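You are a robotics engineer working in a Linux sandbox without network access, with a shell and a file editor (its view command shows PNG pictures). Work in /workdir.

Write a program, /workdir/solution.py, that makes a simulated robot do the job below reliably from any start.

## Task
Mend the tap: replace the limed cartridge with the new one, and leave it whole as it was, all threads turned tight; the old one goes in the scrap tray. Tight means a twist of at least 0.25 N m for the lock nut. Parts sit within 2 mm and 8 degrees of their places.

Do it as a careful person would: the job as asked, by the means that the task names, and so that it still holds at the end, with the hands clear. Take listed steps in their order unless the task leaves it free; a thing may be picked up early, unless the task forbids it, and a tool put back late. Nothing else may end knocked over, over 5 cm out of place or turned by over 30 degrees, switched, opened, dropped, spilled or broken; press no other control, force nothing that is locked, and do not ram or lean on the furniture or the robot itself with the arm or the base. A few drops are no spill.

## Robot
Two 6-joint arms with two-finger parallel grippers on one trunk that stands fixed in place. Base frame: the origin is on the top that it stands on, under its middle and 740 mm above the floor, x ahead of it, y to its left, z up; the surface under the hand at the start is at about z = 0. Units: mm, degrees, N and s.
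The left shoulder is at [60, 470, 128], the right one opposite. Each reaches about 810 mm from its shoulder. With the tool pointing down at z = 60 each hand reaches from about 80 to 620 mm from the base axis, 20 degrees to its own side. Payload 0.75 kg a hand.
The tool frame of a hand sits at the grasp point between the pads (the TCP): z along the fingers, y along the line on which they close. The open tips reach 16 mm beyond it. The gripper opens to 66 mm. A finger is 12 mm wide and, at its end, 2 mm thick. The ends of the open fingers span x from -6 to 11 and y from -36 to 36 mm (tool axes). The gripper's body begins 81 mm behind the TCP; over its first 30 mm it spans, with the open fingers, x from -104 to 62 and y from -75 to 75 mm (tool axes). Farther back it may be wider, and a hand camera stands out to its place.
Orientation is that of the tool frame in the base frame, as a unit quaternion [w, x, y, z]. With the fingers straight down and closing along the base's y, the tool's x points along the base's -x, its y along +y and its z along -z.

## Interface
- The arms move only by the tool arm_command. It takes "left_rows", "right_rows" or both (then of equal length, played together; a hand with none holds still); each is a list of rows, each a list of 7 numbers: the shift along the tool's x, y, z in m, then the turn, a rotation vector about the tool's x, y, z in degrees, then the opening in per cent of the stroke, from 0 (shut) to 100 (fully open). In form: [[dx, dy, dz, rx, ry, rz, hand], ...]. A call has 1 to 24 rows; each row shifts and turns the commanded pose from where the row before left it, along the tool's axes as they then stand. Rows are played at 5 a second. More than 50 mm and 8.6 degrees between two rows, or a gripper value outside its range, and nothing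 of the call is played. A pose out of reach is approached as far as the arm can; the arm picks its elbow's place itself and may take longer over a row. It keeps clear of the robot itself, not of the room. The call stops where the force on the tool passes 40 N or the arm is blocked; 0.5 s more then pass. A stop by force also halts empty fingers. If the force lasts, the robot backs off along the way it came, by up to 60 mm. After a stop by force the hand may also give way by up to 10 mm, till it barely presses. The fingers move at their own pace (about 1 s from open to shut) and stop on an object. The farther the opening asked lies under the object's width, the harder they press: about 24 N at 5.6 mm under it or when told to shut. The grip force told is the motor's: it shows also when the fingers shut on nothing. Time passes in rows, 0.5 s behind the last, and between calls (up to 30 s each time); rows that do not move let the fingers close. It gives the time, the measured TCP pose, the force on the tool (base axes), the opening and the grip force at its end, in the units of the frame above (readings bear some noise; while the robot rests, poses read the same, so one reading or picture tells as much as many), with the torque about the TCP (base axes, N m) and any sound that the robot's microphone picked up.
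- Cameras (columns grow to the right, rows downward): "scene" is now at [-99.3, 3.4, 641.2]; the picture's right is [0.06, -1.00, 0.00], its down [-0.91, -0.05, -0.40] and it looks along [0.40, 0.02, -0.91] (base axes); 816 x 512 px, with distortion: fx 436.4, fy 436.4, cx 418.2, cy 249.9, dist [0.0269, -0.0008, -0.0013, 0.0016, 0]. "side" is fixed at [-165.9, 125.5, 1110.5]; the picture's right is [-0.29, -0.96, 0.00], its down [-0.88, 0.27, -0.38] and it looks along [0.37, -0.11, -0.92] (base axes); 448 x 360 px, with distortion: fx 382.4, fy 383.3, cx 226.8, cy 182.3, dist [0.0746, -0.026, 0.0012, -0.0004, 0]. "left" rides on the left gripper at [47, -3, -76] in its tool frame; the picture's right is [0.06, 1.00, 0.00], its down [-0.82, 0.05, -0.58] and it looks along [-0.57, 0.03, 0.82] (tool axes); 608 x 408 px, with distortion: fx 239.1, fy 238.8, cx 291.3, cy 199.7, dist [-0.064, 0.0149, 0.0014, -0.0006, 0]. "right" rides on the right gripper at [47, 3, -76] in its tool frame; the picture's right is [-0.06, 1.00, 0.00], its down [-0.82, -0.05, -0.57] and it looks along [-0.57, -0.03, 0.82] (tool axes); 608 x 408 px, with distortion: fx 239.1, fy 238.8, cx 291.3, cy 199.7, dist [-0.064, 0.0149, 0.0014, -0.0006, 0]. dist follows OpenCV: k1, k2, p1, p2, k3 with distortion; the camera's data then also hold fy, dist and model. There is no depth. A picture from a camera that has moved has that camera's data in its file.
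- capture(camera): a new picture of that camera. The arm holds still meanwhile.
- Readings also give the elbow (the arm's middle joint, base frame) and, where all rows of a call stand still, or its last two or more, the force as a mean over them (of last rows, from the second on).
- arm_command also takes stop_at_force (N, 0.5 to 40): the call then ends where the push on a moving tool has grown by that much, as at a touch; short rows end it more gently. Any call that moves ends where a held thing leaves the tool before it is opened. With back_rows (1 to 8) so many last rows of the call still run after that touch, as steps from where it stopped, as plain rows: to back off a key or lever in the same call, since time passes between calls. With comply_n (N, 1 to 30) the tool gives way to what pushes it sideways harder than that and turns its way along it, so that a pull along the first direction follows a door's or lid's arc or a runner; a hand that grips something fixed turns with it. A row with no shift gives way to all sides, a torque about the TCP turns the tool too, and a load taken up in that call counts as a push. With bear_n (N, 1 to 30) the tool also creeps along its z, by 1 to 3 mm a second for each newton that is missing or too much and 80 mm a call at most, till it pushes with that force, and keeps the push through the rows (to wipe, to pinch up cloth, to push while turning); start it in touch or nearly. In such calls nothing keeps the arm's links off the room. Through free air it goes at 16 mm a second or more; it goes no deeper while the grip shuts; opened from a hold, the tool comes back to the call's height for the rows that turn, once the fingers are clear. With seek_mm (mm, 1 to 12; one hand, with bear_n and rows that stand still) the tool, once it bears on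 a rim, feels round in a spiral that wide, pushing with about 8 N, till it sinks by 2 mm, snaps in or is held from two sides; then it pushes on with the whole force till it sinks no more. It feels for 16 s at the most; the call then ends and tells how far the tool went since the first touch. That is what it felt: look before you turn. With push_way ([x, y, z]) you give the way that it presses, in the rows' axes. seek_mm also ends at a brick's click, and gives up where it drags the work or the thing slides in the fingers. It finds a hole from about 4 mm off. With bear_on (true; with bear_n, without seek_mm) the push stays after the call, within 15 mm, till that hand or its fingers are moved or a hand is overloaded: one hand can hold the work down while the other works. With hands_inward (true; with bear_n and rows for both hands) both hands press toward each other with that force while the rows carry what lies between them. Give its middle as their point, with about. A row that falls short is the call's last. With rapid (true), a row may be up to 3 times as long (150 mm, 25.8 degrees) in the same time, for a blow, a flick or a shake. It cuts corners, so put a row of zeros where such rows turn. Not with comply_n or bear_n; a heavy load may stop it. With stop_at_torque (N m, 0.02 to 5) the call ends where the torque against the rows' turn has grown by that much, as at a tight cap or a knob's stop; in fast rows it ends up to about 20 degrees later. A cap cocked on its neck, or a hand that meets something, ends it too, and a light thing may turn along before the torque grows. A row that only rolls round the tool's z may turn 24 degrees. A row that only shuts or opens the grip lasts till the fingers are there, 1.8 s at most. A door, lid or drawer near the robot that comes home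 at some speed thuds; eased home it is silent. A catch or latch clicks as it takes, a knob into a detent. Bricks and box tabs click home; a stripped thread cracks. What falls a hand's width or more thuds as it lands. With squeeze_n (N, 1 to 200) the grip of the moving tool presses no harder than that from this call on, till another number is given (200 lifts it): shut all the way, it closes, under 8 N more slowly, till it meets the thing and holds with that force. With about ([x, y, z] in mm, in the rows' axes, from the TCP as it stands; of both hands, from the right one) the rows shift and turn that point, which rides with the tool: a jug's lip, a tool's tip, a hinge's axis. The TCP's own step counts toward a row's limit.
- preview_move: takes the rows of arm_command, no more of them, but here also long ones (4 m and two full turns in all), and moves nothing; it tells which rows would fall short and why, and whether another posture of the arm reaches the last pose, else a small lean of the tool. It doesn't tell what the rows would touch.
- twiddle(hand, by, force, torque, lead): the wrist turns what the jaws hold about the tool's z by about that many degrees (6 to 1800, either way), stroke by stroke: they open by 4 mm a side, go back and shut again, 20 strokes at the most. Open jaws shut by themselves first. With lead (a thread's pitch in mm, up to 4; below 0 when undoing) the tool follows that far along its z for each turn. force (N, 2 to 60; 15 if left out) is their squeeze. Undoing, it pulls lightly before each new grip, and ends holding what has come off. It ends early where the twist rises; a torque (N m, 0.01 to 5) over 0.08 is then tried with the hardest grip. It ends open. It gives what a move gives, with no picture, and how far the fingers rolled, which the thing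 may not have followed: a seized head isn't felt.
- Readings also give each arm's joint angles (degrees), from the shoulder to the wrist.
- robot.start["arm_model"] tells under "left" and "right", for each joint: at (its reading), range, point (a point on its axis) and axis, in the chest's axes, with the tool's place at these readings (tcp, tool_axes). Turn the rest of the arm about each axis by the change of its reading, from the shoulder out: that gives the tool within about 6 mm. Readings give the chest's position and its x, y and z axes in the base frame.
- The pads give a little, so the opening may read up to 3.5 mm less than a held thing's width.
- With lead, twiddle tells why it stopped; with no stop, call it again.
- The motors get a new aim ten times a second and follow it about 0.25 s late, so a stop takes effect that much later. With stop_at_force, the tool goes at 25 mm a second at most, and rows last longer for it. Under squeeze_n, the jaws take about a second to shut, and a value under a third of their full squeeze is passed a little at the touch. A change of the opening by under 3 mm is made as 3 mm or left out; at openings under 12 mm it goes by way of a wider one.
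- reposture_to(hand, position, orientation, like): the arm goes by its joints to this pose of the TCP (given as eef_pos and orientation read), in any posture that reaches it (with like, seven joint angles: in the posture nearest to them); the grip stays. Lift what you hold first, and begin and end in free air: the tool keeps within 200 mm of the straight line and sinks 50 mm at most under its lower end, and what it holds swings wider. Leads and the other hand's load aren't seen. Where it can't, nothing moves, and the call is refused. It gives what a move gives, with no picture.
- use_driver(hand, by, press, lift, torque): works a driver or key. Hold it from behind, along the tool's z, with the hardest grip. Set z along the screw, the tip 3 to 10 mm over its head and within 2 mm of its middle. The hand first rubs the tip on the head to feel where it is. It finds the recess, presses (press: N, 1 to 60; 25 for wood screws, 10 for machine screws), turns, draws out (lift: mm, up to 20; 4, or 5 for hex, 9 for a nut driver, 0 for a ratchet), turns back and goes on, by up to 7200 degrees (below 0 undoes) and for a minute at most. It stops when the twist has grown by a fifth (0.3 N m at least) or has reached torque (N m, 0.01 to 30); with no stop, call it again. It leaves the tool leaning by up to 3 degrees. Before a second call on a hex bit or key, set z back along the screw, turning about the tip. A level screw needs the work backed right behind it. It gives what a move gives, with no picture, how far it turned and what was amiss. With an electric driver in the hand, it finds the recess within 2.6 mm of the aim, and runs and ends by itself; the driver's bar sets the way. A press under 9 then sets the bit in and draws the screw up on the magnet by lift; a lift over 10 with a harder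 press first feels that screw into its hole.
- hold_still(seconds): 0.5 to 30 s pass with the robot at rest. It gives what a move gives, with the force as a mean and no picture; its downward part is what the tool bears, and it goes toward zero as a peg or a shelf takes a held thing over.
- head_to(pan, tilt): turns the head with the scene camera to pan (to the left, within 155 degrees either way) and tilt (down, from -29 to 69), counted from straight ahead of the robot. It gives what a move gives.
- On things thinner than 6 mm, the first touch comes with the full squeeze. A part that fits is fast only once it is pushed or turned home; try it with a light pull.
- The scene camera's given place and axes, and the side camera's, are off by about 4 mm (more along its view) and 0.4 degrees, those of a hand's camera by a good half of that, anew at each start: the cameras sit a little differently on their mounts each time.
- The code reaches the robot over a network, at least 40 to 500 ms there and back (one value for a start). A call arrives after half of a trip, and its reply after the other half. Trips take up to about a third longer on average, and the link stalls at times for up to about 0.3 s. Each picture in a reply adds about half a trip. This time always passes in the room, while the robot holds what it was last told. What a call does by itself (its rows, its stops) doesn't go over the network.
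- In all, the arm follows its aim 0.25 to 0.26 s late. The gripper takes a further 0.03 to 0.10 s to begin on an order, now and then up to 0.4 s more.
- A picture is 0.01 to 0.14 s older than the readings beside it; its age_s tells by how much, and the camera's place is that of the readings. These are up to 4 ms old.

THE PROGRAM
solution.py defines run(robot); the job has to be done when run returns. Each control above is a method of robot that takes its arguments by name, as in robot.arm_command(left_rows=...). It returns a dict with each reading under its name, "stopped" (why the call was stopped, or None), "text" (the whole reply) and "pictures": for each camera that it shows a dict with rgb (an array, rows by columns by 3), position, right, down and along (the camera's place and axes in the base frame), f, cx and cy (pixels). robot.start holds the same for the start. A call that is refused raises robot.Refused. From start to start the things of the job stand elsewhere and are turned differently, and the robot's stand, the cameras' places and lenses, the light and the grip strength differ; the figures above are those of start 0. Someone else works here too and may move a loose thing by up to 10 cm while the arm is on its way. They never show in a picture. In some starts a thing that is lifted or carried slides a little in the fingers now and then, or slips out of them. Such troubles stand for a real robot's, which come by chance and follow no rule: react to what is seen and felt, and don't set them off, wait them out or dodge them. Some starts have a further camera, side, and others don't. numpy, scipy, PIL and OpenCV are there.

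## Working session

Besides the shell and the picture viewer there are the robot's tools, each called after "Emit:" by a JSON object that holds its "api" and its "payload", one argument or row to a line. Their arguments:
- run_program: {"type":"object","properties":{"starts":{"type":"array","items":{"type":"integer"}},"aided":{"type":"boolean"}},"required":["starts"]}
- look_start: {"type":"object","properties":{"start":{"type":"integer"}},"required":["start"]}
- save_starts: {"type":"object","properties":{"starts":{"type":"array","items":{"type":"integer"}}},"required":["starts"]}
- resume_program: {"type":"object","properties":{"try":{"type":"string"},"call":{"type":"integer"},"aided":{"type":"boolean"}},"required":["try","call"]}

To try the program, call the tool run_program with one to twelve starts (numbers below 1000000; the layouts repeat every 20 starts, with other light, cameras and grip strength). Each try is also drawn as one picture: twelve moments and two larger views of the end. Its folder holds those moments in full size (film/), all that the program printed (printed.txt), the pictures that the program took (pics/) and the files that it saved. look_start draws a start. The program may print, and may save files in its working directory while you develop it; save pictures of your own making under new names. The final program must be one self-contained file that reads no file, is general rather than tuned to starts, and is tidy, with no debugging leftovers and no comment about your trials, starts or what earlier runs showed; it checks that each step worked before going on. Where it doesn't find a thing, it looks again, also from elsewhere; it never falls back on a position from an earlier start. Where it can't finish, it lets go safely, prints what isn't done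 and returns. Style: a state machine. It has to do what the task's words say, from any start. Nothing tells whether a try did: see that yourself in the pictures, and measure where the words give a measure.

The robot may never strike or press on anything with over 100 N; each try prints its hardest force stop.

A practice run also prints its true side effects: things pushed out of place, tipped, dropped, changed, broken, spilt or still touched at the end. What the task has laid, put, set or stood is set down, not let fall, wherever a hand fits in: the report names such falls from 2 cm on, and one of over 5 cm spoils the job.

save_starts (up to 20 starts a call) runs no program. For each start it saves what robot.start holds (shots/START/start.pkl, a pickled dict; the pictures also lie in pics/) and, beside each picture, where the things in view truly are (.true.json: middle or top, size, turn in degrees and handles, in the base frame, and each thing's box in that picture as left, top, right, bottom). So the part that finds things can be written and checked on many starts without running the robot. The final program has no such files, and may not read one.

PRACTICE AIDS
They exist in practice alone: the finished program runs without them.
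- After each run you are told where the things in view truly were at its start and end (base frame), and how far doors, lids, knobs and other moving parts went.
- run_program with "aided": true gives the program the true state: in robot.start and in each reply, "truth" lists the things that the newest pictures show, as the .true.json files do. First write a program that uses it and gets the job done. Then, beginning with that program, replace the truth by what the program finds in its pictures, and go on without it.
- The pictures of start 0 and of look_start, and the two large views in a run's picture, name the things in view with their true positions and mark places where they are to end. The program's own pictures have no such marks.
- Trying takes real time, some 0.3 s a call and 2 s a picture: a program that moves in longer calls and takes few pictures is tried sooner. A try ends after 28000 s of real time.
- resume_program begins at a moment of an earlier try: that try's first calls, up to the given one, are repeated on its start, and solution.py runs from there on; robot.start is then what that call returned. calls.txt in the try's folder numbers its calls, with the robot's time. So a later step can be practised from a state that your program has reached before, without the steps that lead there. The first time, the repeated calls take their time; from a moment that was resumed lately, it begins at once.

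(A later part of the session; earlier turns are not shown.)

```bash
cd /workdir && cat src/d_parts.py
```

```text
# ---------------------------------------------------------------- the parts and how they look

QUARTER_TURN = ((0, 42, 40), (0, 42, -50))
# The wrist swings the lever's handle under its hub; standing on the handle's end, it then turns on in the fingers.
LEVER_FLIP = ((0, 105, 40), (0, 105, -70), (0, 80, -70), (21, 64, -50), (36, 45, -30), (45, 24, -10), (45, 24, -36))


def pads_at(x, z, lean, turn=0.0):
    """The tool's pose in a part's frame, from the place of the middle between its pads."""
    return pointing_down([x, 0, z], 180 + turn, lean) @ frame(-PADS)


@dataclass(eq=False)
class Form:
    """A part as it rests one way up. Its frame is under its middle; upright and in place, it lies as the tap's does."""

    name: str
    radius: float
    height: float
    grip: float              # height of the TCP over its foot when it is held
    width: float             # what the gripper reads then
    shape: tuple = None      # its outer wall, and the circles of its bore from the top down, as (radius, height)
    cap: tuple = None        # the wall of a narrower cap on top, which has a square stem between the dots
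    dots: tuple = None       # distance and height of its red and blue dot; the red one is towards y
    pieces: list = None      # if it has neither shape nor dots: the corners of its convex pieces
    handle: float = 0.0      # how far along x a handle or stem stands out
    tipped: int = 0          # how far its top has tipped over against x
    swing: tuple = ()        # if it has: the way of the pads, as (x, z, lean), that turns it back into the form before

    def grasp(self, turn=0.0, lean=0.0):
        """The tool's pose in the part's frame, with the part in the middle of the pads."""
        return pads_at(0, self.grip - PADS[2], lean, turn)

    def righting(self):
        """The tool's poses from taking a fallen part to standing it down again."""
        (_, _, first), (x, _, last) = self.swing[0], self.swing[-1]
        return [self.grasp(0, first), *itertools.starmap(pads_at, self.swing), pads_at(x, 22, last)]

    def footprint(self):
        handle = [[x, y, 15.0] for x in np.linspace(0, self.handle, 7) for y in (-9, 9)]
        return np.vstack([circle(self.radius, 0.0, 12), handle])


class Part:
    """A part of the tap: where it is, and in which of its forms. The first of them is the upright one."""

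    def __init__(self, seat, catch, *forms, place="tap"):
        self.forms, self.form = forms, forms[0]
        self.seat = seat      # height of its foot when it is in place
        self.catch = catch    # height of its foot where it may catch on the way there
        self.place = place    # tap, loose on the tap, hand, table or tray
        self.pose = None      # in the base frame, when it is not in a hand
        self.held = None      # in the tool frame, when it is

    def __getattr__(self, name):
        return getattr(self.form, name)


def lathed(wall):
    return np.vstack([circle(radius, height, 32) for radius, height in wall])


def on_its_side(name, width, middle, *walls):
    """The form of a turned part that lies on its first wall, with that height of it over the frame's origin."""
    radius = max(walls[0])[0]
    pose = frame(radius * UP, rot([0, -90, 0])) @ frame(-middle * UP)
    return Form(name, radius, 2 * radius, radius + 11, width, pieces=[apply(pose, lathed(wall)) for wall in walls],
                handle=middle - walls[-1][-1][1], tipped=90, swing=QUARTER_TURN)


def cup_forms(name, radius, height, grip, width, wall, bore, hollow):
    """The forms of a part that is open below; hollow is its bore as seen from there."""
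    overturned = [(r, height - z) for r, z in wall], hollow
    return (Form(name, radius, height, grip, width, (wall, bore)), on_its_side(name, width, height / 2, wall),
            Form(name, radius, height, height / 2 + 11, width, overturned, tipped=180, swing=QUARTER_TURN))


def cartridge_forms(name, grip):
    body, cap, stem = [(17.5, 4.5), (17.5, 40.5), (16.5, 41.5)], [(12.05, 41.5), (12.05, 61.55)], [(5, 61.55), (5, 80)]
    return (Form(name, 17.5, 80, grip, 22.6, (body, []), cap, dots=(16, 61.55)),
            on_its_side(name, 34, 23, body, cap, stem))


def lever_forms(name):
    hub = lathed([(22, 0), (22, 20), (19, 23), (10, 26)])
    handle = [[x, y, z + up] for x, half, z in ((-20, 8.5, 17), (-89, 9.5, 28)) for y in (-half, half) for up in (0, 5)]
    overturned = frame(26 * UP, rot([0, -184, 0]))
    pieces = [apply(overturned, hub), apply(overturned, handle)]
    return (Form(name, 22, 33, 20.5, 43, dots=(9.88, 26.5), handle=-90),
            Form(name, 22, 28, 25, 43, pieces=pieces, handle=90, tipped=180, swing=LEVER_FLIP))


def tap_parts():
    """Lever, dome cover, lock nut, pressure ring, limed cartridge and new cartridge."""
    dome = ([(26.85, 0), (26.5, 28.4), (25.6, 31.3), (24.8, 33.8), (23.3, 35.7)],
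            [(12.9, 39.2), (12.9, 32.3), (24.75, 0)], [(24.75, 39), (12.9, 6.7)])
    nut = [(23.7, 0), (23.7, 29), (22.7, 30)], [(12.66, 30), (20.85, 0)], [(20.85, 30), (12.66, 4)]
    ring = [(17.25, 0), (17.25, 8.7)], [(12.6, 8.7), (12.6, 0)]
    return [Part(115.7, 133, *lever_forms("lever")),
            Part(76.4, 108, *cup_forms("dome cover", 27, 39, 31, 53, *dome)),
            Part(78, 90, *cup_forms("lock nut", 24, 30, 24, 47, *nut)),
            Part(95, 114.6, Form("pressure ring", 17.5, 9, 19.5, 34, ring)),
            Part(54, 87, *cartridge_forms("limed cartridge", 65)),
            Part(54, 87, *cartridge_forms("new cartridge", 64), place="table")]


def flat_grid(centre, half, pitch):
    """Points of a level square round the centre; x goes with the columns and y with the rows."""
    span = np.arange(-half, half + pitch / 2, pitch)
    x, y = np.meshgrid(span, span)
    return np.stack([x, y, 0 * x], -1) + centre


DOT_RADIUS = 2.15
STEM_HALF = 4.2


def tinted_spots(view, camera, grid, shiny=False):
    """For red and for blue: that tint on a level grid, and its dot-sized blobs as (strength, row, column).

    On a matt face the tint is weighed against the light there; on a shiny one, dark and bright are only reflections.
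    """
    pixels = view.project(grid, camera)
    red, green, blue = (sample(part, pixels) + 4 for part in (view.red, view.green, view.blue))
    tints = np.array([red - np.maximum(green, blue), blue - np.maximum(red, green)])
    tints /= 3 * np.median(view.grey) if shiny else red + green + blue
    size, spots = DOT_RADIUS / norm(grid[0, 1] - grid[0, 0]), []
    for tint in np.maximum(tints, 0) * view.inside(pixels, 1):
        blob = blurred(tint, 0.5 * size) - blurred(tint, 1.3 * size)
        peaks = np.argwhere((blob == cv2.dilate(blob, np.ones((9, 9)))) & (blob > 0.025))
        spots.append([(blob[r, c], r, c) for r, c in peaks])
    return tints, spots


def find_dots(view, camera, part, reach):
    """The pixels of a part's red and blue dot, near the frame's origin; None if they are not there."""
    def paired(red, blue):
        if abs(norm(red - blue) / apart - 1) > 0.2:
            return False
        from_blue = norm(grid - blue, axis=2) / DOT_RADIUS
        face = (norm(grid - (red + blue) / 2, axis=2) < 0.65 * apart) & (from_blue > 1.5)
        plain, bluest = np.percentile(tints[1][face], [40, 96])
        return bluest - plain < 0.5 * (tints[1][from_blue < 0.6].mean() - plain)

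    apart, level = part.dots
    grid = flat_grid(level * UP, reach + apart / 2 + 2 * DOT_RADIUS, max(0.25, reach / 200))
    tints, (reds, blues) = tinted_spots(view, camera, grid, shiny=part.cap is None)
    pairs = [(min(a[0], b[0]) + 0.2 * (a[0] + b[0]), a, b) for a in reds for b in blues
             if paired(grid[a[1:]], grid[b[1:]])]
    if not pairs:
        return None
    found = []
    for tint, (_, r, c) in zip(tints, max(pairs)[1:]):
        middle = grid[r, c]
        for _ in range(3):
            near = norm(grid - middle, axis=2) < 1.35 * DOT_RADIUS
            top = np.percentile(tint[near], 85)
            weight = np.clip(tint - 0.35 * top, 0, 0.3 * top) * near
            middle = (grid * weight[..., None]).sum((0, 1)) / (weight.sum() + 1e-9)
        found.append(view.project(middle, camera))
    return np.array(found)


def turned_outline(wall, bore, eye, count):
    """Points on the outline of a turned shape, their tangents, and which of them the eye sees."""
    radial = circle(1.0, 0.0, count)
    r, z = np.array(wall, float).T
    k = ((r - (radial @ eye)[:, None]) / (eye[2] - z)).argmax(1)
    points, seen = [radial * r[k, None] + UP * z[k, None]], [np.ones(count, bool)]
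    for i, (radius, height) in enumerate(bore):
        points.append(circle(radius, height, count))
        seen.append(np.ones(count, bool))
        for opening, level in bore[:i]:
            passing = points[-1] + (eye - points[-1]) * (level - height) / (eye[2] - height)
            seen[-1] &= norm(passing[:, :2], axis=1) < opening - 0.5
    return np.vstack(points), np.tile(np.cross(radial, UP), (len(points), 1)), np.concatenate(seen)


def behind(points, eye, half, low, high, order=2):
    """Which points a post on the axis hides from the eye; it is round, or square with an infinite order."""
    share = np.maximum(np.linspace(low, high, 6)[:, None] - points[:, 2], 0) / (eye[2] - points[:, 2])
    return (norm((points + (eye - points) * share[..., None])[..., :2], order, axis=-1) < half).any(0)


def silhouette(pieces, eye):
    """Points round each of some convex pieces, their tangents, and which of them lie on the outline of the whole."""
    def flat(points):
        return (points[:, :2] + (points - eye)[:, :2] * points[:, 2:] / (eye[2] - points[:, 2:])).astype(np.float32)

    hulls = [piece[cv2.convexHull(flat(piece), returnPoints=False)[:, 0]] for piece in pieces]
    outlines = []
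    for hull in hulls:
        ring = np.vstack([hull, hull[:1]])
        way = np.r_[0, np.cumsum(norm(np.diff(flat(ring), axis=0), axis=1))]
        before, after = (np.transpose([np.interp(np.arange(1, way[-1] - 1, 3) + by, way, values) for values in ring.T])
                         for by in (-0.5, 0.5))
        points, others = (before + after) / 2, [flat(other) for other in hulls if other is not hull]
        seen = [all(cv2.pointPolygonTest(other, point.tolist(), True) < -0.5 for other in others) for point in flat(points)]
        outlines.append((points, after - before, seen))
    return map(np.concatenate, zip(*outlines))


def outline(part, eye, count=60, with_dots=True):
    """Points on a part's outline (its frame), their tangents, and which of them the eye sees."""
    if part.pieces:
        return silhouette(part.pieces, eye)
    points, tangents, seen = turned_outline(*part.shape, eye, count)
    if part.cap is None:
        return points, tangents, seen
    (radius, low), (_, high) = part.cap
    pieces = [(points, tangents, ~behind(points, eye, radius + 0.7, low, high)),
              turned_outline(part.cap, [], eye, count)]
    for side in (1, -1) if with_dots else ():
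        dot, along, whole = turned_outline([(DOT_RADIUS, high)], [], eye, 12)
        pieces.append((dot + [0, side * part.dots[0] / 2, 0], along, whole))
    points, tangents, seen = map(np.concatenate, zip(*pieces))
    return points, tangents, seen & ~behind(points, eye, STEM_HALF + 0.7, high, part.height, np.inf)


def contrast(view, pixels, across, sigma):
    """How sharply the colour changes across the outline at these pixels."""
    du, dv = view.slopes(sigma)
    flat = pixels.reshape(-1, pixels.shape[-2], 2).astype(np.float32)
    du, dv = (cv2.remap(part, flat, None, cv2.INTER_LINEAR).reshape(*pixels.shape[:-1], 3) for part in (du, dv))
    return norm(du * across[..., :1] + dv * across[..., 1:], axis=-1)


def box_of_shifts(reach, pitch):
    """All shifts within reach along the three axes."""
    spans = [pitch * np.arange(-(far // pitch), far // pitch + 1) for far in reach]
    return np.stack(np.meshgrid(*spans), -1).reshape(-1, 3)


def outline_scores(view, camera, part, pose, shifts):
    """How well a part's outline lies on edges, for each shift from that pose."""
    local = inv(pose) @ camera
    points, tangents, seen = outline(part, local[:3, 3], 40, with_dots=False)
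    pixels, across = across_outline(view, local, points[seen] + shifts[:, None], tangents[seen])
    before, sharp, after = (contrast(view, pixels + by * across, across, 1.0) for by in (-2.5, 0.0, 2.5))
    shown = view.shows(pixels)
    ridges = shown * np.maximum(0, sharp - 0.4 * (before + after)) / (sharp + 0.25)
    return ridges.sum(1) / np.maximum(shown.sum(1), 0.75 * seen.sum())


def fit_outline(view, camera, part, pose, leeway):
    """Draw a part's pose to its edges in the picture; leeway is how far each of its six values may be off.

    Returns the pose and the share of the outline that lies on edges.
    """
    change = np.zeros(6)
    for reach in (4.0, 2.5, 1.5):
        local = inv(pose @ nudge(change)) @ camera
        points, tangents, seen = outline(part, local[:3, 3])
        start, across = across_outline(view, local, points, tangents)
        seen &= view.shows(start)
        steps = np.arange(-reach - 0.25, reach + 0.3, 0.25)
        sharp = contrast(view, start[:, None] + steps[None, :, None] * across[:, None], across[:, None], 0.8)
        sharp = gaussian_filter1d(sharp, 1.5, axis=1)
        peaks = (sharp[:, 1:-1] > sharp[:, :-2]) & (sharp[:, 1:-1] >= sharp[:, 2:]) & (sharp[:, 1:-1] > 0.12)
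        k = (peaks * np.sqrt(sharp[:, 1:-1]) * (1.5 - (steps[1:-1] / reach) ** 2)).argmax(1) + 1
        good = peaks.any(1) & seen
        weight = np.minimum(1.0, sharp[np.arange(len(k)), k] / 0.8)[:, None]
        edges = points[good], (start + steps[k, None] * across)[good], (across * weight)[good]
        change = least_squares(
            lambda x: np.r_[tempered(edge_errors(view, inv(pose @ nudge(x)) @ camera, edges), 0.5), x / leeway], change).x
    pose = pose @ nudge(change)
    return pose, np.sum(np.abs(edge_errors(view, inv(pose) @ camera, edges)) < 0.7) / max(1, seen.sum())


def looks_like(view, camera, part, pose):
    """Whether the top of a thing at that pose has the part's colour; overturned, a hollow shows dark."""
    def seen(image, points, share):
        return np.percentile(sample(image, view.project(points, inv(pose) @ camera)), share)

    if part.pieces:
        face = circle(8, part.height - 4)
    else:
        radius, height = part.cap[0] if part.cap else part.shape[1][0]
        face = circle(radius + (3 if part.cap else 1.5 if part.tipped else 2.3), height)
    vivid, brass = seen(view.vividness, face, 65) > 0.1, seen(view.blueness, face, 50) < -0.22
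    table = seen(view.grey, circle(part.radius + 12, 0), 70)
    light = seen(view.grey, face, 70) / table
    if part.tipped == 180 and part.name != "lock nut":
        hollow = lathed([(r, 26) for r in (1, 2, 3)] if part.pieces else [(r, part.height) for r in (16, 18, 20, 22)])
        return not (brass or vivid) and seen(view.grey, hollow, 30) < 0.7 * table
    return {"lock nut": brass, "pressure ring": light < 0.6 and not brass, "new cartridge": vivid,
            "limed cartridge": not vivid and (bool(part.cap) or (light > 1.1 and not brass))}.get(part.name, not brass)


def sight_dots(view, camera, part, guess, reach, doubt):
    """A part's pose from its dots; their distance tells its height, where the guess may be off by doubt."""
    apart, level = part.dots
    local = inv(guess) @ camera
    pixels = find_dots(view, local, part, reach)
    if pixels is None:
        return None
    red, blue = view.on_level(pixels, level, local)
    depth = local[2, 3] - level
    blur = 0.3 * depth / norm(pixels[0] - pixels[1])
    higher = depth * (1 - apart / norm(red - blue))
    if abs(higher) > 3.5 * math.hypot(doubt, blur):
        return None
    red, blue = view.on_level(pixels, level + higher * doubt ** 2 / (doubt ** 2 + blur ** 2), local)
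    return guess @ turned((red + blue) / 2 - level * UP, heading(red - blue) - 90)


def sight_round(view, camera, part, guess, reach, doubt, tilts=(0,)):
    """A round part's pose from its outline; tilts about its y are tried, and refined if there are several."""
    shifts = box_of_shifts((reach, reach, min(4, 1.5 * doubt)), max(0.7, min(1.6, reach / 7)))
    best = 0.0, guess
    for tilt in tilts:
        pose = guess @ frame(part.grip * UP, rot([0, tilt, 0])) @ frame(-part.grip * UP)
        scores = outline_scores(view, camera, part, pose, shifts)
        if scores.max() > best[0]:
            best = scores.max(), pose @ frame(shifts[scores.argmax()])
    leeway = np.array([3, 3, doubt, 0.5, 2.0 if len(tilts) > 1 else 0.3, 0.1])
    pose, share = fit_outline(view, camera, part, best[1], leeway)
    sight_round.info = round(float(best[0]), 2), round(float(share), 2), bool(looks_like(view, camera, part, pose))
    return pose if best[0] > 0.24 and share > 0.45 else None


def cartridge_guesses(view, camera, part, reach, doubt):
    """Scored poses of a cartridge near the frame's origin, each from one dot and the outline round it."""
    apart, level = part.dots
    grid = flat_grid(level * UP, reach + apart, max(0.25, reach / 200))
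    dots = {side: [(spot[0], grid[spot[1:]]) for spot in sorted(same)[-3:]]
            for side, same in zip((1, -1), tinted_spots(view, camera, grid)[1])}
    leans = [lean for lean in box_of_shifts((19, 19, 0), 6.2) if norm(lean) < 21]
    for side, lean in itertools.product(dots, leans):
        for strength, dot in dots[side]:
            pose = frame(dot, rot(lean)) @ frame(-level * UP)
            ray = (camera[:3, 3] - dot) @ rot(lean)
            nearer = box_of_shifts((0, 0, 1.3 * doubt), 0.035 * ray[2])[:, 2:] * ray / ray[2]
            inwards = np.tile(circle(apart / 2, 0.0, 48), (len(nearer), 1))
            shifts = inwards + np.repeat(nearer, 48, 0)
            opposite = view.on_level(view.project(apply(pose, shifts + inwards + level * UP), camera), level, camera)
            paired = np.any([norm(opposite - other, axis=1) < 2 for _, other in dots[-side]], axis=0)
            scores = outline_scores(view, camera, part, pose, shifts) + 0.12 * paired
            k = scores.argmax()
            score = scores[k] + min(0.2, strength) - 0.002 * norm(lean)
            yield score, pose @ turned(shifts[k], heading(side * inwards[k]) + 90)


def sight_cartridge(view, camera, part, guess, reach, doubt):
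    """A cartridge's pose. Its foot is narrow, so it may lean, and its stem may hide one of the dots."""
    local, best = inv(guess) @ camera, (0.0, None)
    guesses = sorted(cartridge_guesses(view, local, part, reach, doubt), key=lambda entry: -entry[0])
    for _, pose in guesses[:8]:
        pose, share = fit_outline(view, local, part, pose, np.array([4, 4, doubt, 3, 3, 8]))
        score = outline_scores(view, local, part, pose, np.zeros((1, 3)))[0] + share - 0.004 * tilt_of(pose)
        near = norm(apply(pose, part.grip * UP)[:2]) < 1.4 * reach
        if score > best[0] and near and looks_like(view, local, part, pose):
            best = score, guess @ pose
    sight_cartridge.info = round(float(best[0]), 2),
    return best[1] if best[0] > 0.9 else None


def fallen_guesses(view, camera, part, reach):
    """Scored poses of a fallen part near the frame's origin, one for each way that it may be turned."""
    level, half = part.radius, 2 * math.ceil(max(abs(part.handle), part.radius) / 2 + 8)
    grid = flat_grid(level * UP, 2 * math.ceil(reach / 2) + half, 2)
    pixels = view.project(grid, camera)
    colours = np.sqrt(cv2.remap(view.rgb, pixels.astype(np.float32), None, cv2.INTER_LINEAR) + 4)
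    along_y, along_x = np.gradient(blurred(colours, 0.6), axis=(0, 1))
    edges = ((along_x + 1j * along_y) ** 2).sum(2)
    edges *= view.shows(pixels) / (np.abs(edges) + 0.15)
    for yaw in range(0, 360, 8):
        pose = turned((0, 0, 0), yaw)
        points, tangents, seen = silhouette(part.pieces, apply(inv(pose), camera[:3, 3]))
        start, end = (view.on_level(view.project(apply(pose, ends[seen]), camera), level, camera)
                      for ends in (points, points + tangents))
        template = np.zeros((half + 1, half + 1), complex)
        columns, rows = np.clip(np.round((start[:, :2] + half) / 2).astype(int), 0, half).T
        np.add.at(template, (rows, columns), -np.exp(-2j * np.arctan2(*(end - start).T[1::-1])) / seen.sum())
        scores = fftconvolve(edges, template[::-1, ::-1], "valid").real
        row, column = np.unravel_index(scores.argmax(), scores.shape)
        yield scores.max(), shifted(pose, grid[row + half // 2, column + half // 2] - level * UP)


def sight_fallen(view, camera, part, guess, reach, doubt):
    """The pose of a part that lies on its side or on its back, turned any way."""
    local, best = inv(guess) @ camera, (0.0, None)
    for score, pose in sorted(fallen_guesses(view, local, part, reach), key=lambda entry: -entry[0])[:4]:
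        if score > min(0.42, 0.2 + reach / 150) and looks_like(view, local, part, pose):
            pose, share = fit_outline(view, local, part, pose, np.array([4, 4, doubt + 1, 0.3, 2, 8]))
            best = max(best, (share, guess @ pose), key=lambda entry: entry[0])
    sight_fallen.info = round(float(best[0]), 2),
    return best[1] if best[0] > 0.55 else None


def stood_up(part, pose):
    """The pose of a part that is turned upright about its grip."""
    return turned(apply(pose, part.grip * UP) - part.grip * UP, yaw_of(pose))


def sight(view, camera, part, guess, reach, doubt):
    """The pose of a resting part near the guess, in the frame that the camera's pose is given in; or None."""
    method = sight_fallen if part.pieces else sight_cartridge if part.cap else sight_dots if part.dots else sight_round
    pose = method(view, camera, part, stood_up(part, guess), reach, doubt)
    return pose if pose is None or tilt_of(pose) > 6 else stood_up(part, pose)


def identify(view, forms, guess, doubt):
    """Which of a part's forms rests near the guess, and its pose; or None. The lever's dots settle it."""
    found = []
    for form in forms:
        pose = sight(view, view.pose, form, guess, 14 + 2 * doubt + 20 * bool(form.cap or form.handle), doubt)
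        if pose is not None and form.dots and not form.cap:
            return form, pose
        if pose is not None and looks_like(view, view.pose, form, pose):
            score = outline_scores(view, view.pose, form, pose, np.zeros((1, 3)))[0]
            found.append((score + 0.1 * (form.tipped == 180), form, pose))
    return max(found, key=lambda entry: entry[0])[1:] if found else None


def glimpse(view, form, centre, possible):
    """The likeliest of the possible places of a part in that form, far round a centre; or None."""
    if form.dots:
        pose = sight(view, view.pose, form, frame(centre), 150, 1.0)
        return pose[:3, 3] if pose is not None and possible(pose[:3, 3]) else None
    if form.pieces:
        guesses = [(score, shifted(pose, tile)) for tile in centre + box_of_shifts((120, 120, 0), 120)
                   for score, pose in fallen_guesses(view, shifted(view.pose, -tile), form, 60)
                   if score > 0.42 and possible(pose[:3, 3] + tile)]
    else:
        shifts = box_of_shifts((110, 140, 0), 1.6)
        scores = outline_scores(view, view.pose, form, frame(centre), shifts) * possible(centre + shifts)
        guesses = [(scores[k], frame(centre + shifts[k])) for k in np.argsort(-scores)[:30] if scores[k] > 0.2]
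    guesses.sort(key=lambda entry: -entry[0])
    return next((pose[:3, 3] for _, pose in guesses if looks_like(view, view.pose, form, pose)), None)
```

```bash
cd /workdir && cat src/e_table.py; sed -n 1,330p src/f_job.py
```

```text
# ---------------------------------------------------------------- the table

TRAY_HALF = (79.0, 69.0)
TRAY_RIM = 30.0
TRAY_FLOOR = 4.0
LEAFLET_HALF = 210.0


def box_distance(points, half):
    """Distance in plan from a box round the origin; negative inside."""
    excess = np.abs(points[..., :2]) - half
    return norm(np.maximum(excess, 0), axis=-1) + np.minimum(excess.max(-1), 0)


def best_box(evidence, grid, half, weigh, yaws):
    """The pose of the box whose template fits the evidence best, and its score."""
    pitch = grid[0, 1, 0] - grid[0, 0, 0]
    patch = flat_grid(np.zeros(3), pitch * math.ceil((norm(half) + 20) / pitch), pitch)
    best = -np.inf, None
    for yaw in yaws:
        template = weigh(box_distance(patch @ rot([0, 0, yaw]), half)).astype(np.float32)
        score = cv2.filter2D(evidence.astype(np.float32), -1, template / template[template > 0].sum(),
                             borderType=cv2.BORDER_CONSTANT)
        if score.max() > best[0]:
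            best = score.max(), frame(grid.reshape(-1, 3)[score.argmax()] * [1, 1, 0], rot([0, 0, yaw]))
    return best[1], best[0]


def find_tap(view):
    """The tap's pose, from its blue plate; its spout is on the robot's side."""
    grid = flat_grid(np.array([280.0, 0.0, PLATE_TOP]), 450, 3)
    pixels = view.project(grid)
    blue = (sample(view.blueness, pixels) > 0.15) & view.shows(pixels)
    tap, score = best_box(blue, grid, PLATE_HALF, lambda d: (np.abs(d + 9) < 8) - 0.7 * (np.abs(d - 8) < 6),
                          range(-40, 41, 5))
    tracked = track_plate(view, inv(tap) @ view.pose, 2) if score > 0.4 else None
    if tracked is None:
        return None
    change = least_squares(
        lambda x: edge_errors(view, inv(tap @ nudge([x[0], x[1], 0, 0, 0, x[2]])) @ view.pose, tracked[0]),
        np.zeros(3), loss="soft_l1").x
    return tap @ nudge([change[0], change[1], 0, 0, 0, change[2]])


def find_leaflet(view, tap):
    """The pose of the leaflet's foot, a straight step from table to white paper behind the tap."""
    light = np.log(blurred(view.grey, 0.8) + 10)
    back, along = np.meshgrid(np.arange(50, 330, 2.0), np.arange(-400, 401, 5.0), indexing="ij")
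    best = 0.05, None
    for yaw in np.arange(-40, 40.5, 1.0):
        turned = tap @ frame(axes=rot([0, 0, yaw]))
        pixels = view.project(apply(turned, np.stack([back, along, 0 * back], -1)))
        level = sample(light, pixels)
        front = np.maximum(np.roll(level, 4, 0), np.roll(level, 12, 0))
        step = np.clip(np.roll(level, -4, 0) - front, -0.1, 0.15) * view.shows(pixels)
        step = np.minimum(step, np.clip(np.roll(level, -3, 0) - np.roll(level, 1, 0), -0.1, 0.15))
        score = cv2.blur(step, (int(2 * LEAFLET_HALF / 5), 3), borderType=cv2.BORDER_CONSTANT)[12:-4]
        if score.max() > best[0]:
            k = score.argmax()
            best = score.max(), turned @ frame([back[12:-4].flat[k], along[12:-4].flat[k], 0])
    return best[1]


def find_tray(view, centre, reach):
    """The red tray's pose, from as much of it as the picture shows."""
    grid = flat_grid(np.array([*centre[:2], TRAY_RIM - 4]), reach + 110, 3)
    pixels = view.project(grid)
    red = np.where(sample(view.redness, pixels) > 0.15, 1.0, -1.0) * view.shows(pixels)
    tray, score = best_box(red, grid, TRAY_HALF, lambda d: np.clip(-d / 3, -1, 1) * (d < 18), range(-90, 90, 6))
    return tray if score > 0.15 else None


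def something_in(view, tray):
    """Whether a thing of a cartridge's size hides the red of the tray's floor."""
    grid = flat_grid(15 * UP, max(TRAY_HALF), 2)
    pixels = view.project(apply(tray, grid))
    pale = (sample(view.redness, pixels) < 0.22) & view.shows(pixels) & (box_distance(grid, TRAY_HALF) < -16)
    something_in.area = 4 * cv2.morphologyEx(pale.astype(np.uint8), cv2.MORPH_OPEN, np.ones((7, 7))).sum()
    return something_in.area > 600


def find_blue_cartridge(view, centre, reach, possible):
    """The place of the new cartridge, by its vivid blue, among the possible places."""
    grid = flat_grid(np.array([*centre[:2], 10.0]), reach, 2)
    pixels = view.project(grid)
    vivid = np.clip(sample(view.vividness, pixels) - 0.1, 0, 0.25) * sample(view.blue, pixels)
    score = blurred(vivid * view.shows(pixels), 5) * possible(grid * [1, 1, 0])
    find_blue_cartridge.score = score.max() / np.median(view.grey)
    if score.max() < 0.04 * np.median(view.grey):
        return None
    return grid.reshape(-1, 3)[score.argmax()] * [1, 1, 0]


class Table:
    """What stands on the table, and where there is room."""

    def __init__(self, tap, leaflet, tray, parts, shoulders):
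        self.tap, self.leaflet, self.tray, self.parts = tap, leaflet, tray, parts
        self.shoulders = shoulders
        self.litter = []

    def blocks(self, without):
        """The things as boxes: pose, half sides, rounding, height, and how far they lean back for each mm of it."""
        top = max([91.0] + [part.seat + part.height for part in self.parts if part.place == "tap"])
        yield self.tap, PLATE_HALF, 0, 11, 0
        yield self.tap, (0, 0), 28, top, 0
        yield self.tap @ frame([-57, 0, 0]), (52, 0), 11, 72, 0
        yield self.leaflet @ frame([100, 0, 0]), (100, LEAFLET_HALF + 8), 0, 270, 0.5
        yield frame(), (0, 0), 52, 75, 0
        yield frame(), (0, 0), 34, 700, 0
        for shoulder in self.shoulders:
            yield frame(shoulder * [1, 1, 0]), (0, 0), 140, 130, 0
        for place in self.litter:
            yield frame(place), (0, 0), 25, 40, 0
        if without != "tray":
            yield self.tray, np.subtract(TRAY_HALF, 10), 10, TRAY_RIM, 0
        for part in self.parts:
            if part is not without and part.place == "table":
                yield levelled(part.pose), (0, 0), part.radius + 18 * bool(part.cap), part.height, 0
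                if part.handle:
                    yield part.pose @ frame([part.handle / 2, 0, 0]), (abs(part.handle) / 2, 9), 0, part.height, 0

    def gap(self, points, without=None):
        """How far each point is from the nearest thing."""
        gaps = []
        for pose, half, rounding, height, lean in self.blocks(without):
            local = apply(inv(at_height(pose, 0)), points)
            local[..., 0] -= lean * local[..., 2]
            gaps.append(np.maximum(box_distance(local, half) - rounding, local[..., 2] - height))
        return np.min(gaps, axis=0)

    def is_free_for(self, part, form, pose):
        """Whether a part in that form could be there, and is not another thing mistaken for it."""
        return self.gap(apply(at_height(pose, 15), np.linspace([0, 0, 0], [form.handle, 0, 0], 4)), part).min() > -8

    def room_for_hand(self, pose, opening, without=None):
        return self.gap(apply(pose, hand_points(opening)), without).min()

    def free_spot(self, part, grips, turns=(0,)):
        """Where to stand a part so that each (hand, tool pose on the part) gets at it; turns are from the tap's."""
        spots = flat_grid(self.tap[:3, 3] * [0.5, 1, 0] + [120, 0, 0], 360, 12).reshape(-1, 3)
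        cost = norm(spots - self.tap[:3, 3], axis=1)
        for hand in (grips[0][0], grips[-1][0]):
            reach = norm((spots - hand.arm.shoulder)[:, :2], axis=1)
            cost += 1.5 * np.maximum(0, reach - 430) + 3 * np.maximum(0, 270 - reach) + 1e4 * (reach > 590)
        before_leaflet = -apply(inv(self.leaflet), spots)[:, 0]
        cost += 2 * np.maximum(0, 220 - norm(spots, axis=1)) + np.maximum(0, 110 - before_leaflet)
        cost += np.maximum(0, 150 - spots[:, 0])
        keep = (cost < 1e4) & (spots[:, 0] > 60) & (self.gap(spots, part) > part.radius)
        spots, cost = spots[keep], cost[keep]
        ways = [turned((0, 0, 0), yaw_of(self.tap) + turn) for turn in turns]
        hands = np.vstack([apply(grip, hand_points(part.width + 18)) for _, grip in grips])
        around, room = (np.array([self.gap(apply(way, points) + spots[:, None], part).min(1) for way in ways])
                        for points in (part.footprint(), hands))
        room = np.minimum(around - 6, room)
        cost = cost + 5 * np.maximum(0, 32 - room) + 3 * np.maximum(0, 55 - around) + 0.1 * np.abs(turns)[:, None]
        for way, k in np.argwhere(room > 8)[np.argsort(cost[room > 8])]:
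            pose = shifted(ways[way], spots[k])
            if all(hand.reaches(pose @ grip) for hand, grip in grips):
                return pose
        raise Trouble(f"there is no room for the {part.name}")


# ---------------------------------------------------------------- the job

SURVEY_VIEWS = ((0, 200, 0, 0), (-45, 188, 50, -15), (-90, 188, 0, 0), (-135, 188, 50, -15),
                (-180, 212, -20, 5), (-180, 185, 0, 0))     # yaw, height, step back and lean of the hand
SEARCH_ROUND = [(0, 0), (85, 0), (-85, 0), (0, 120), (0, -120), (110, 110), (-110, 110), (-110, -110), (110, -110),
                *circle(260, 0, 10)[:, :2]]
TURNS = (0, 30, -30, 60, -60, 90, -90, 135, -135, 180)
WRIST_SWING = 150.0     # the wrist rolls from this far on one side to as far on the other
THREAD_START = 82.0     # height of the nut's foot where its thread begins to take
THREAD_LENGTH = 700.0   # the nut turns by more than this before it is tight
TIGHT = 0.42            # N m beyond the wrist's friction
TIGHT_AT_LEAST = 0.32   # accepted where the fingers slip on the nut before that
SLIDE = 22.0            # how far a part can slide down in the fingers and still be held
RETRIES = 8


def calibrate(hand, sightings, tap):
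    """Fit the hand's joint offsets and camera mount to (view, plate's edges, lever's dots).

    Returns the worst view's error in pixels, the offsets, the mount and the tap's pose.
    """
    def softened(pixels):
        return pixels / (1 + np.abs(pixels) / 0.6) ** 0.5

    def fitted(x):
        return x[:6], CAMERA_MOUNT[hand.side] @ nudge(x[6:12]), tap @ turned([*x[12:14], 0], x[14])

    def cameras(x):
        offsets, mount, pose = fitted(x)
        return [inv(pose) @ hand.arm.pose(view.q + offsets) @ mount for view, _, _ in sightings]

    def errors(x):
        dots = x[15:].reshape(2, 3)
        terms = [x[:6] / 2, 2 * hand.mount_errors(x[6:12]), x[12:14] / 6, x[14:15] / 0.7, (dots - usual).ravel() / 4]
        for camera, (view, edges, pixels) in zip(cameras(x), sightings):
            terms.append(softened(edge_errors(view, camera, edges)))
            if pixels is not None:
                terms.append(softened(3 * (view.project(dots, camera) - pixels).ravel()))
        return np.concatenate(terms)

    usual = np.array([[0, 5, 142.2], [0, -5, 142.2]])
    change = inv(CAMERA_MOUNT[hand.side]) @ hand.mount
    x = least_squares(errors, np.r_[np.zeros(6), change[:3, 3], rotvec(change[:3, :3]), np.zeros(3), usual.ravel()]).x
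    worst = max(np.abs(edge_errors(view, camera, edges)).mean() for camera, (view, edges, _) in zip(cameras(x), sightings))
    return worst, *fitted(x)


class Job:
    """The state machine. Each state is a method that does one step, checks it and returns the next state."""

    def __init__(self, robot):
        self.robot = robot
        self.hands = [Hand(robot, "left"), Hand(robot, "right")]
        self.worker, self.helper = self.hands
        self.hand = self.worker
        self.parts = tap_parts()
        self.lever, self.dome, self.nut, self.ring, self.old, self.new = self.parts
        covers = self.parts[:4]
        self.plan = ([(part, "table") for part in covers] + [(self.old, "tray"), (self.new, "tap")]
                     + [(part, "tap") for part in reversed(covers)])
        self.table = self.axis = None
        self.scene = View(robot.start["pictures"]["scene"])
        self.threaded = True
        self.wound = 0.0      # how far the nut has been screwed on
        self.relays = 0       # how often the limed cartridge has been left for the other hand
        self.failures = 0

    @property
    def part(self):
        return self.plan[0][0]

    @property
    def other_hand(self):
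        return self.helper if self.hand is self.worker else self.worker

    def run(self):
        state = self.look_round
        while state is not None:
            try:
                state = state()
            except (Trouble, self.robot.Refused) as trouble:
                self.failures += 1
                print(f"Setback: {trouble}.")
                if state == self.give_up:
                    return
                if isinstance(trouble, Slip):
                    state = self.after_slip
                else:
                    state = self.recover if self.failures <= RETRIES else self.give_up

    # ------------------------------------------------------------ finding the bearings

    def look_round(self):
        """Find the tap, the leaflet, the tray and the new cartridge with the head's camera."""
        for pan, tilt in ((0, 60), (25, 55), (-25, 55), (0, 45), (0, 68), (None, None)):
            view = self.scene
            tap = find_tap(view)
            leaflet = None if tap is None else find_leaflet(view, tap)
            tray = find_tray(view, [250, 0], 400)
            if leaflet is not None and tray is not None:
                self.table = Table(tap, leaflet, tray, self.parts[:5], [hand.arm.shoulder for hand in self.hands])
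                place = find_blue_cartridge(view, tap[:3, 3], 380, lambda spots: self.table.gap(spots + 8 * UP) > 3)
                if place is not None:
                    self.new.pose, self.table.parts = frame(place), self.parts
                    self.worker, self.helper = sorted(self.hands, key=lambda h: norm(h.arm.shoulder - tap[:3, 3]))
                    self.hand = self.worker
                    return self.survey
            if pan is not None:
                for hand in self.hands:
                    self.stand_aside(hand)
                self.robot.head_to(pan=pan, tilt=tilt)
                self.scene = View(self.robot.capture(camera="scene")["pictures"]["scene"])
        raise Trouble("the tap, the tray or the new cartridge is not to be seen")

    def stand_aside(self, hand):
        side = np.sign(hand.arm.shoulder[1])
        goal = pointing_down(at_height(frame(hand.arm.shoulder), 290)[:3, 3] + [250, 0, 0], -45 * side)
        if norm(hand.position - goal[:3, 3]) > 80:
            hand.travel(goal)

    def survey(self):
        """Look at the tap from several sides, to learn where the working hand truly is."""
        hand, table = self.worker, self.table
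        self.stand_aside(self.helper)
        for each in self.hands:
            each.find_mount()
        tap, sightings, hand.offsets = table.tap, [], np.zeros(6)
        for yaw, z, back, lean in SURVEY_VIEWS:
            goal = tap @ pointing_down(z * UP - back * unit(yaw), yaw, lean)
            if hand.joints_leaning(goal) is None:
                continue
            hand.travel(goal)
            view = hand.look()
            tracked = track_plate(view, inv(tap) @ view.pose, 24 if len(sightings) > 1 else 44)
            if tracked is not None:
                edges, camera = tracked
                sightings.append((view, edges, find_dots(view, shifted(camera, -self.lever.seat * UP), self.lever, 10)))
                error, hand.offsets, hand.mount, tap = calibrate(hand, sightings, table.tap)
        if len(sightings) < 4:
            raise Trouble("the hand's camera does not find the tap")
        if error > 1.0 and len(sightings) > 4:
            fits = [calibrate(hand, some, table.tap) for some in itertools.combinations(sightings, len(sightings) - 1)]
            error, hand.offsets, hand.mount, tap = min(fits, key=lambda fit: fit[0])
        if error > 1.2 + 0.4 * self.failures:
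            raise Trouble("the views of the tap do not agree")
        correction = tap @ inv(table.tap)
        table.tap, table.leaflet, table.tray = tap, correction @ table.leaflet, correction @ table.tray
        self.new.pose = correction @ self.new.pose
        self.axis, hand.doubt = tap, 2.5
        return self.choose

    def seated(self, part):
        return self.axis @ frame(part.seat * UP)

    def sight_on_tap(self, part, foot):
        """Look from just above at a part whose foot should be at that height on the tap."""
        hand = self.worker
        goal = self.table.tap @ pointing_down(max(foot + part.height + 24, 150) * UP, 180)
        hand.rise(goal[2, 3])
        hand.move(goal, goal, step=15)
        view = hand.look()
        return sight_dots(view, view.pose, part, self.axis @ frame(foot * UP), 4, 2.5)

    def find_axis(self, cartridge):
        """The dots of the cartridge in the tap show the axis, and the hand's true height. Returns whether it is home."""
        pose = self.sight_on_tap(cartridge, cartridge.seat)
        known = cartridge.place == "tap"
        if pose is None or abs(pose[2, 3] - cartridge.seat) > (7 if known else 3):
            return False
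        if known:
            self.worker.correct_height(0.8 * (cartridge.seat - pose[2, 3]))
        self.axis = turned(pose[:3, 3] * [1, 1, 0], yaw_of(self.table.tap))
        return abs(wrap(yaw_of(pose) - yaw_of(self.axis))) < 7

    # ------------------------------------------------------------ choosing what comes next

    def choose(self):
        """The next state follows from where the part in turn is and where it has to go."""
        if not self.plan:
            return self.finish
        part, goal = self.plan[0]
        if part.place == goal:
            print(f"The {part.name} is {'in' if goal == 'tray' else 'on'} the {goal}.")
            self.plan.pop(0)
            self.failures = 0
            self.change_hands(self.worker)
            return self.choose
        if part.place == "hand":
            ready = self.hand is self.worker and not part.tipped
            return self.scrap if goal == "tray" else self.fit if goal == "tap" and ready else self.park
        if part.place == "table":
            return self.fetch
        return self.unscrew if part is self.nut and self.threaded else self.pull

    def recover(self):
        """Get the hand into free air."""
        if self.axis is None:
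            return self.look_round
        hand = self.hand
        if hand.load is None:
            hand.grip(max(hand.opening, hand.width + 14))
        hand.rise()
        if self.failures == RETRIES - 3 and self.plan and self.part.place == "loose on the tap":
            return self.search_table
        return self.choose

    def after_slip(self):
        """A cartridge may still hang by its stem; else the part has come down below the hand."""
        hand = self.hand
        part, hand.load = hand.load, None
        hand.grip(0)
        if part.cap and abs(hand.width - 2 * STEM_HALF) < 4:
            part.place, part.held[2, 3] = "hand", part.height + 4
            hand.load, hand.clasp = part, hand.width
            return self.recover
        part.place, part.pose = "table", at_height(levelled(hand.pose @ part.held), 0)
        place = part.pose[:3, 3]
        hand.grip(max(hand.width + 14, part.width + 6))
        hand.rise(max(hand.position[2] + 10, TRAVEL + 15))
        if norm(place - self.axis[:3, 3]) < 25:
            return self.search_tap
        if part is self.old and box_distance(apply(inv(self.table.tray), place), TRAY_HALF) < 20:
            return self.check_tray
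        return self.search_table

    def search_tap(self):
        """A round part falls back round the stem. The lever or a cartridge may be down, caught higher up, or off."""
        hand, part = self.hand, self.part
        poses, part.form = [self.axis @ frame((THREAD_START + 4 if part is self.nut else part.seat) * UP)], part.forms[0]
        if part.dots:
            hand.grip(STROKE)
            hand.travel(self.table.tap @ pointing_down((TRAVEL + 15) * UP, 180))
            view = hand.look()
            poses = [sight_dots(view, view.pose, part, poses[0], 4, 3),
                     sight(view, view.pose, part, self.axis @ frame((part.catch - 4) * UP), 25 if part.cap else 5, 4)]
        for pose in poses:
            if pose is not None and norm((pose - self.axis)[:2, 3]) < 7 and turn_between(pose, self.axis) < 35:
                part.place, part.pose = "loose on the tap", pose
                return self.choose
        return self.search_table

    def search_table(self):
        """See where on the table a part has come to rest, and which way up."""
        pose = self.locate(self.part)
        self.part.place, self.part.pose = "table", pose
        return self.choose

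    def finish(self):
        for hand in self.hands:
            self.stand_aside(hand)
        print("The tap is mended.")

    def give_up(self):
        """Stand what is held on the table, clear the hands away and tell what is left."""
        left = ", ".join(f"{part.name} to the {goal}" for part, goal in self.plan)
        print(f"Not done: {left}.")
        hand = self.hand
        try:
            if hand.load is not None and hand.width >= 3:
                self.set_down(self.table.free_spot(hand.load, [(hand, inv(hand.load.held))]))
        finally:
            hand.load = None
            hand.grip(STROKE)
        for hand in self.hands:
            self.stand_aside(hand)

    # ------------------------------------------------------------ taking parts

    def close_on(self, part, pose):
        """Shut the fingers on the part at that pose, and check that they have it."""
        hand = self.hand
        hand.grip(0)
        if abs(hand.width - part.width) > 3:
            raise Trouble(f"the fingers missed the {part.name}")
        part.held = inv(hand.pose) @ pose
        part.held[1, 3], hand.clasp = 0.0, hand.width

    def reach_round(self, part, goal):
        """Bring the open fingers round a part on the tap."""
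        hand = self.hand
        hand.grip(part.width + 18)
        if norm((hand.position - goal[:3, 3])[:2]) > 30:
            hand.travel(goal)
        if hand.position[2] > goal[2, 3] + 20:
            hand.move(at_height(goal, max(goal[2, 3] + 35, 150)), step=15)
            clear = hand.feel(shifted(goal, 6 * UP))
        else:
            clear = not hand.move(goal)
        if not (clear and hand.lower(goal[:3, 3])):
            raise Trouble(f"the fingers ran into the {part.name}")

    def pull(self):
        """Lift a loose part off the tap."""
        hand, part = self.hand, self.part
        if part is self.ring and self.old.place == "tap":
            self.find_axis(self.old)
        pose = self.seated(part) if part.pose is None else part.pose
        self.reach_round(part, pose @ part.grasp())
        self.close_on(part, pose)
        hand.load = part
        clear = shifted(hand.pose, (part.catch - pose[2, 3] + 8) * UP)
        if not hand.feel(clear, force=16, step=5):
            hand.load = None
            self.threaded |= part is self.nut
            raise Trouble(f"the {part.name} does not come off")
        if part is self.ring and self.came_along(self.old, hand.pose @ part.held @ inv(pose)):
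            hand.bear(3, 36)
            hand.load, part.form.grip = None, part.grip + 1.5
            raise Trouble("the cartridge came up with the ring")
        part.place, part.pose = "hand", None
        hand.rise()
        return self.choose

    def came_along(self, cartridge, lift):
        """Whether the cartridge's dots are seen where they would be if it had been lifted too."""
        view = self.hand.look()
        guess = lift @ self.seated(cartridge)
        pose = sight_dots(view, view.pose, cartridge, guess, 4, 4)
        return pose is not None and norm((pose - guess)[:3, 3]) < 6 and turn_between(pose, guess) < 20

    def wrist_at(self, angle, z):
        """The pose on the tap's axis at that height, with the wrist's roll at that angle."""
        hand = self.hand
        goal = self.axis @ pointing_down(z * UP, -90)
        sense = np.sign(hand.arm.axes[5, 2])
        return goal @ frame(axes=rot([0, 0, -sense * (angle - hand.joints_for(goal)[5])]))

    def regrip_nut(self, angle, foot):
```

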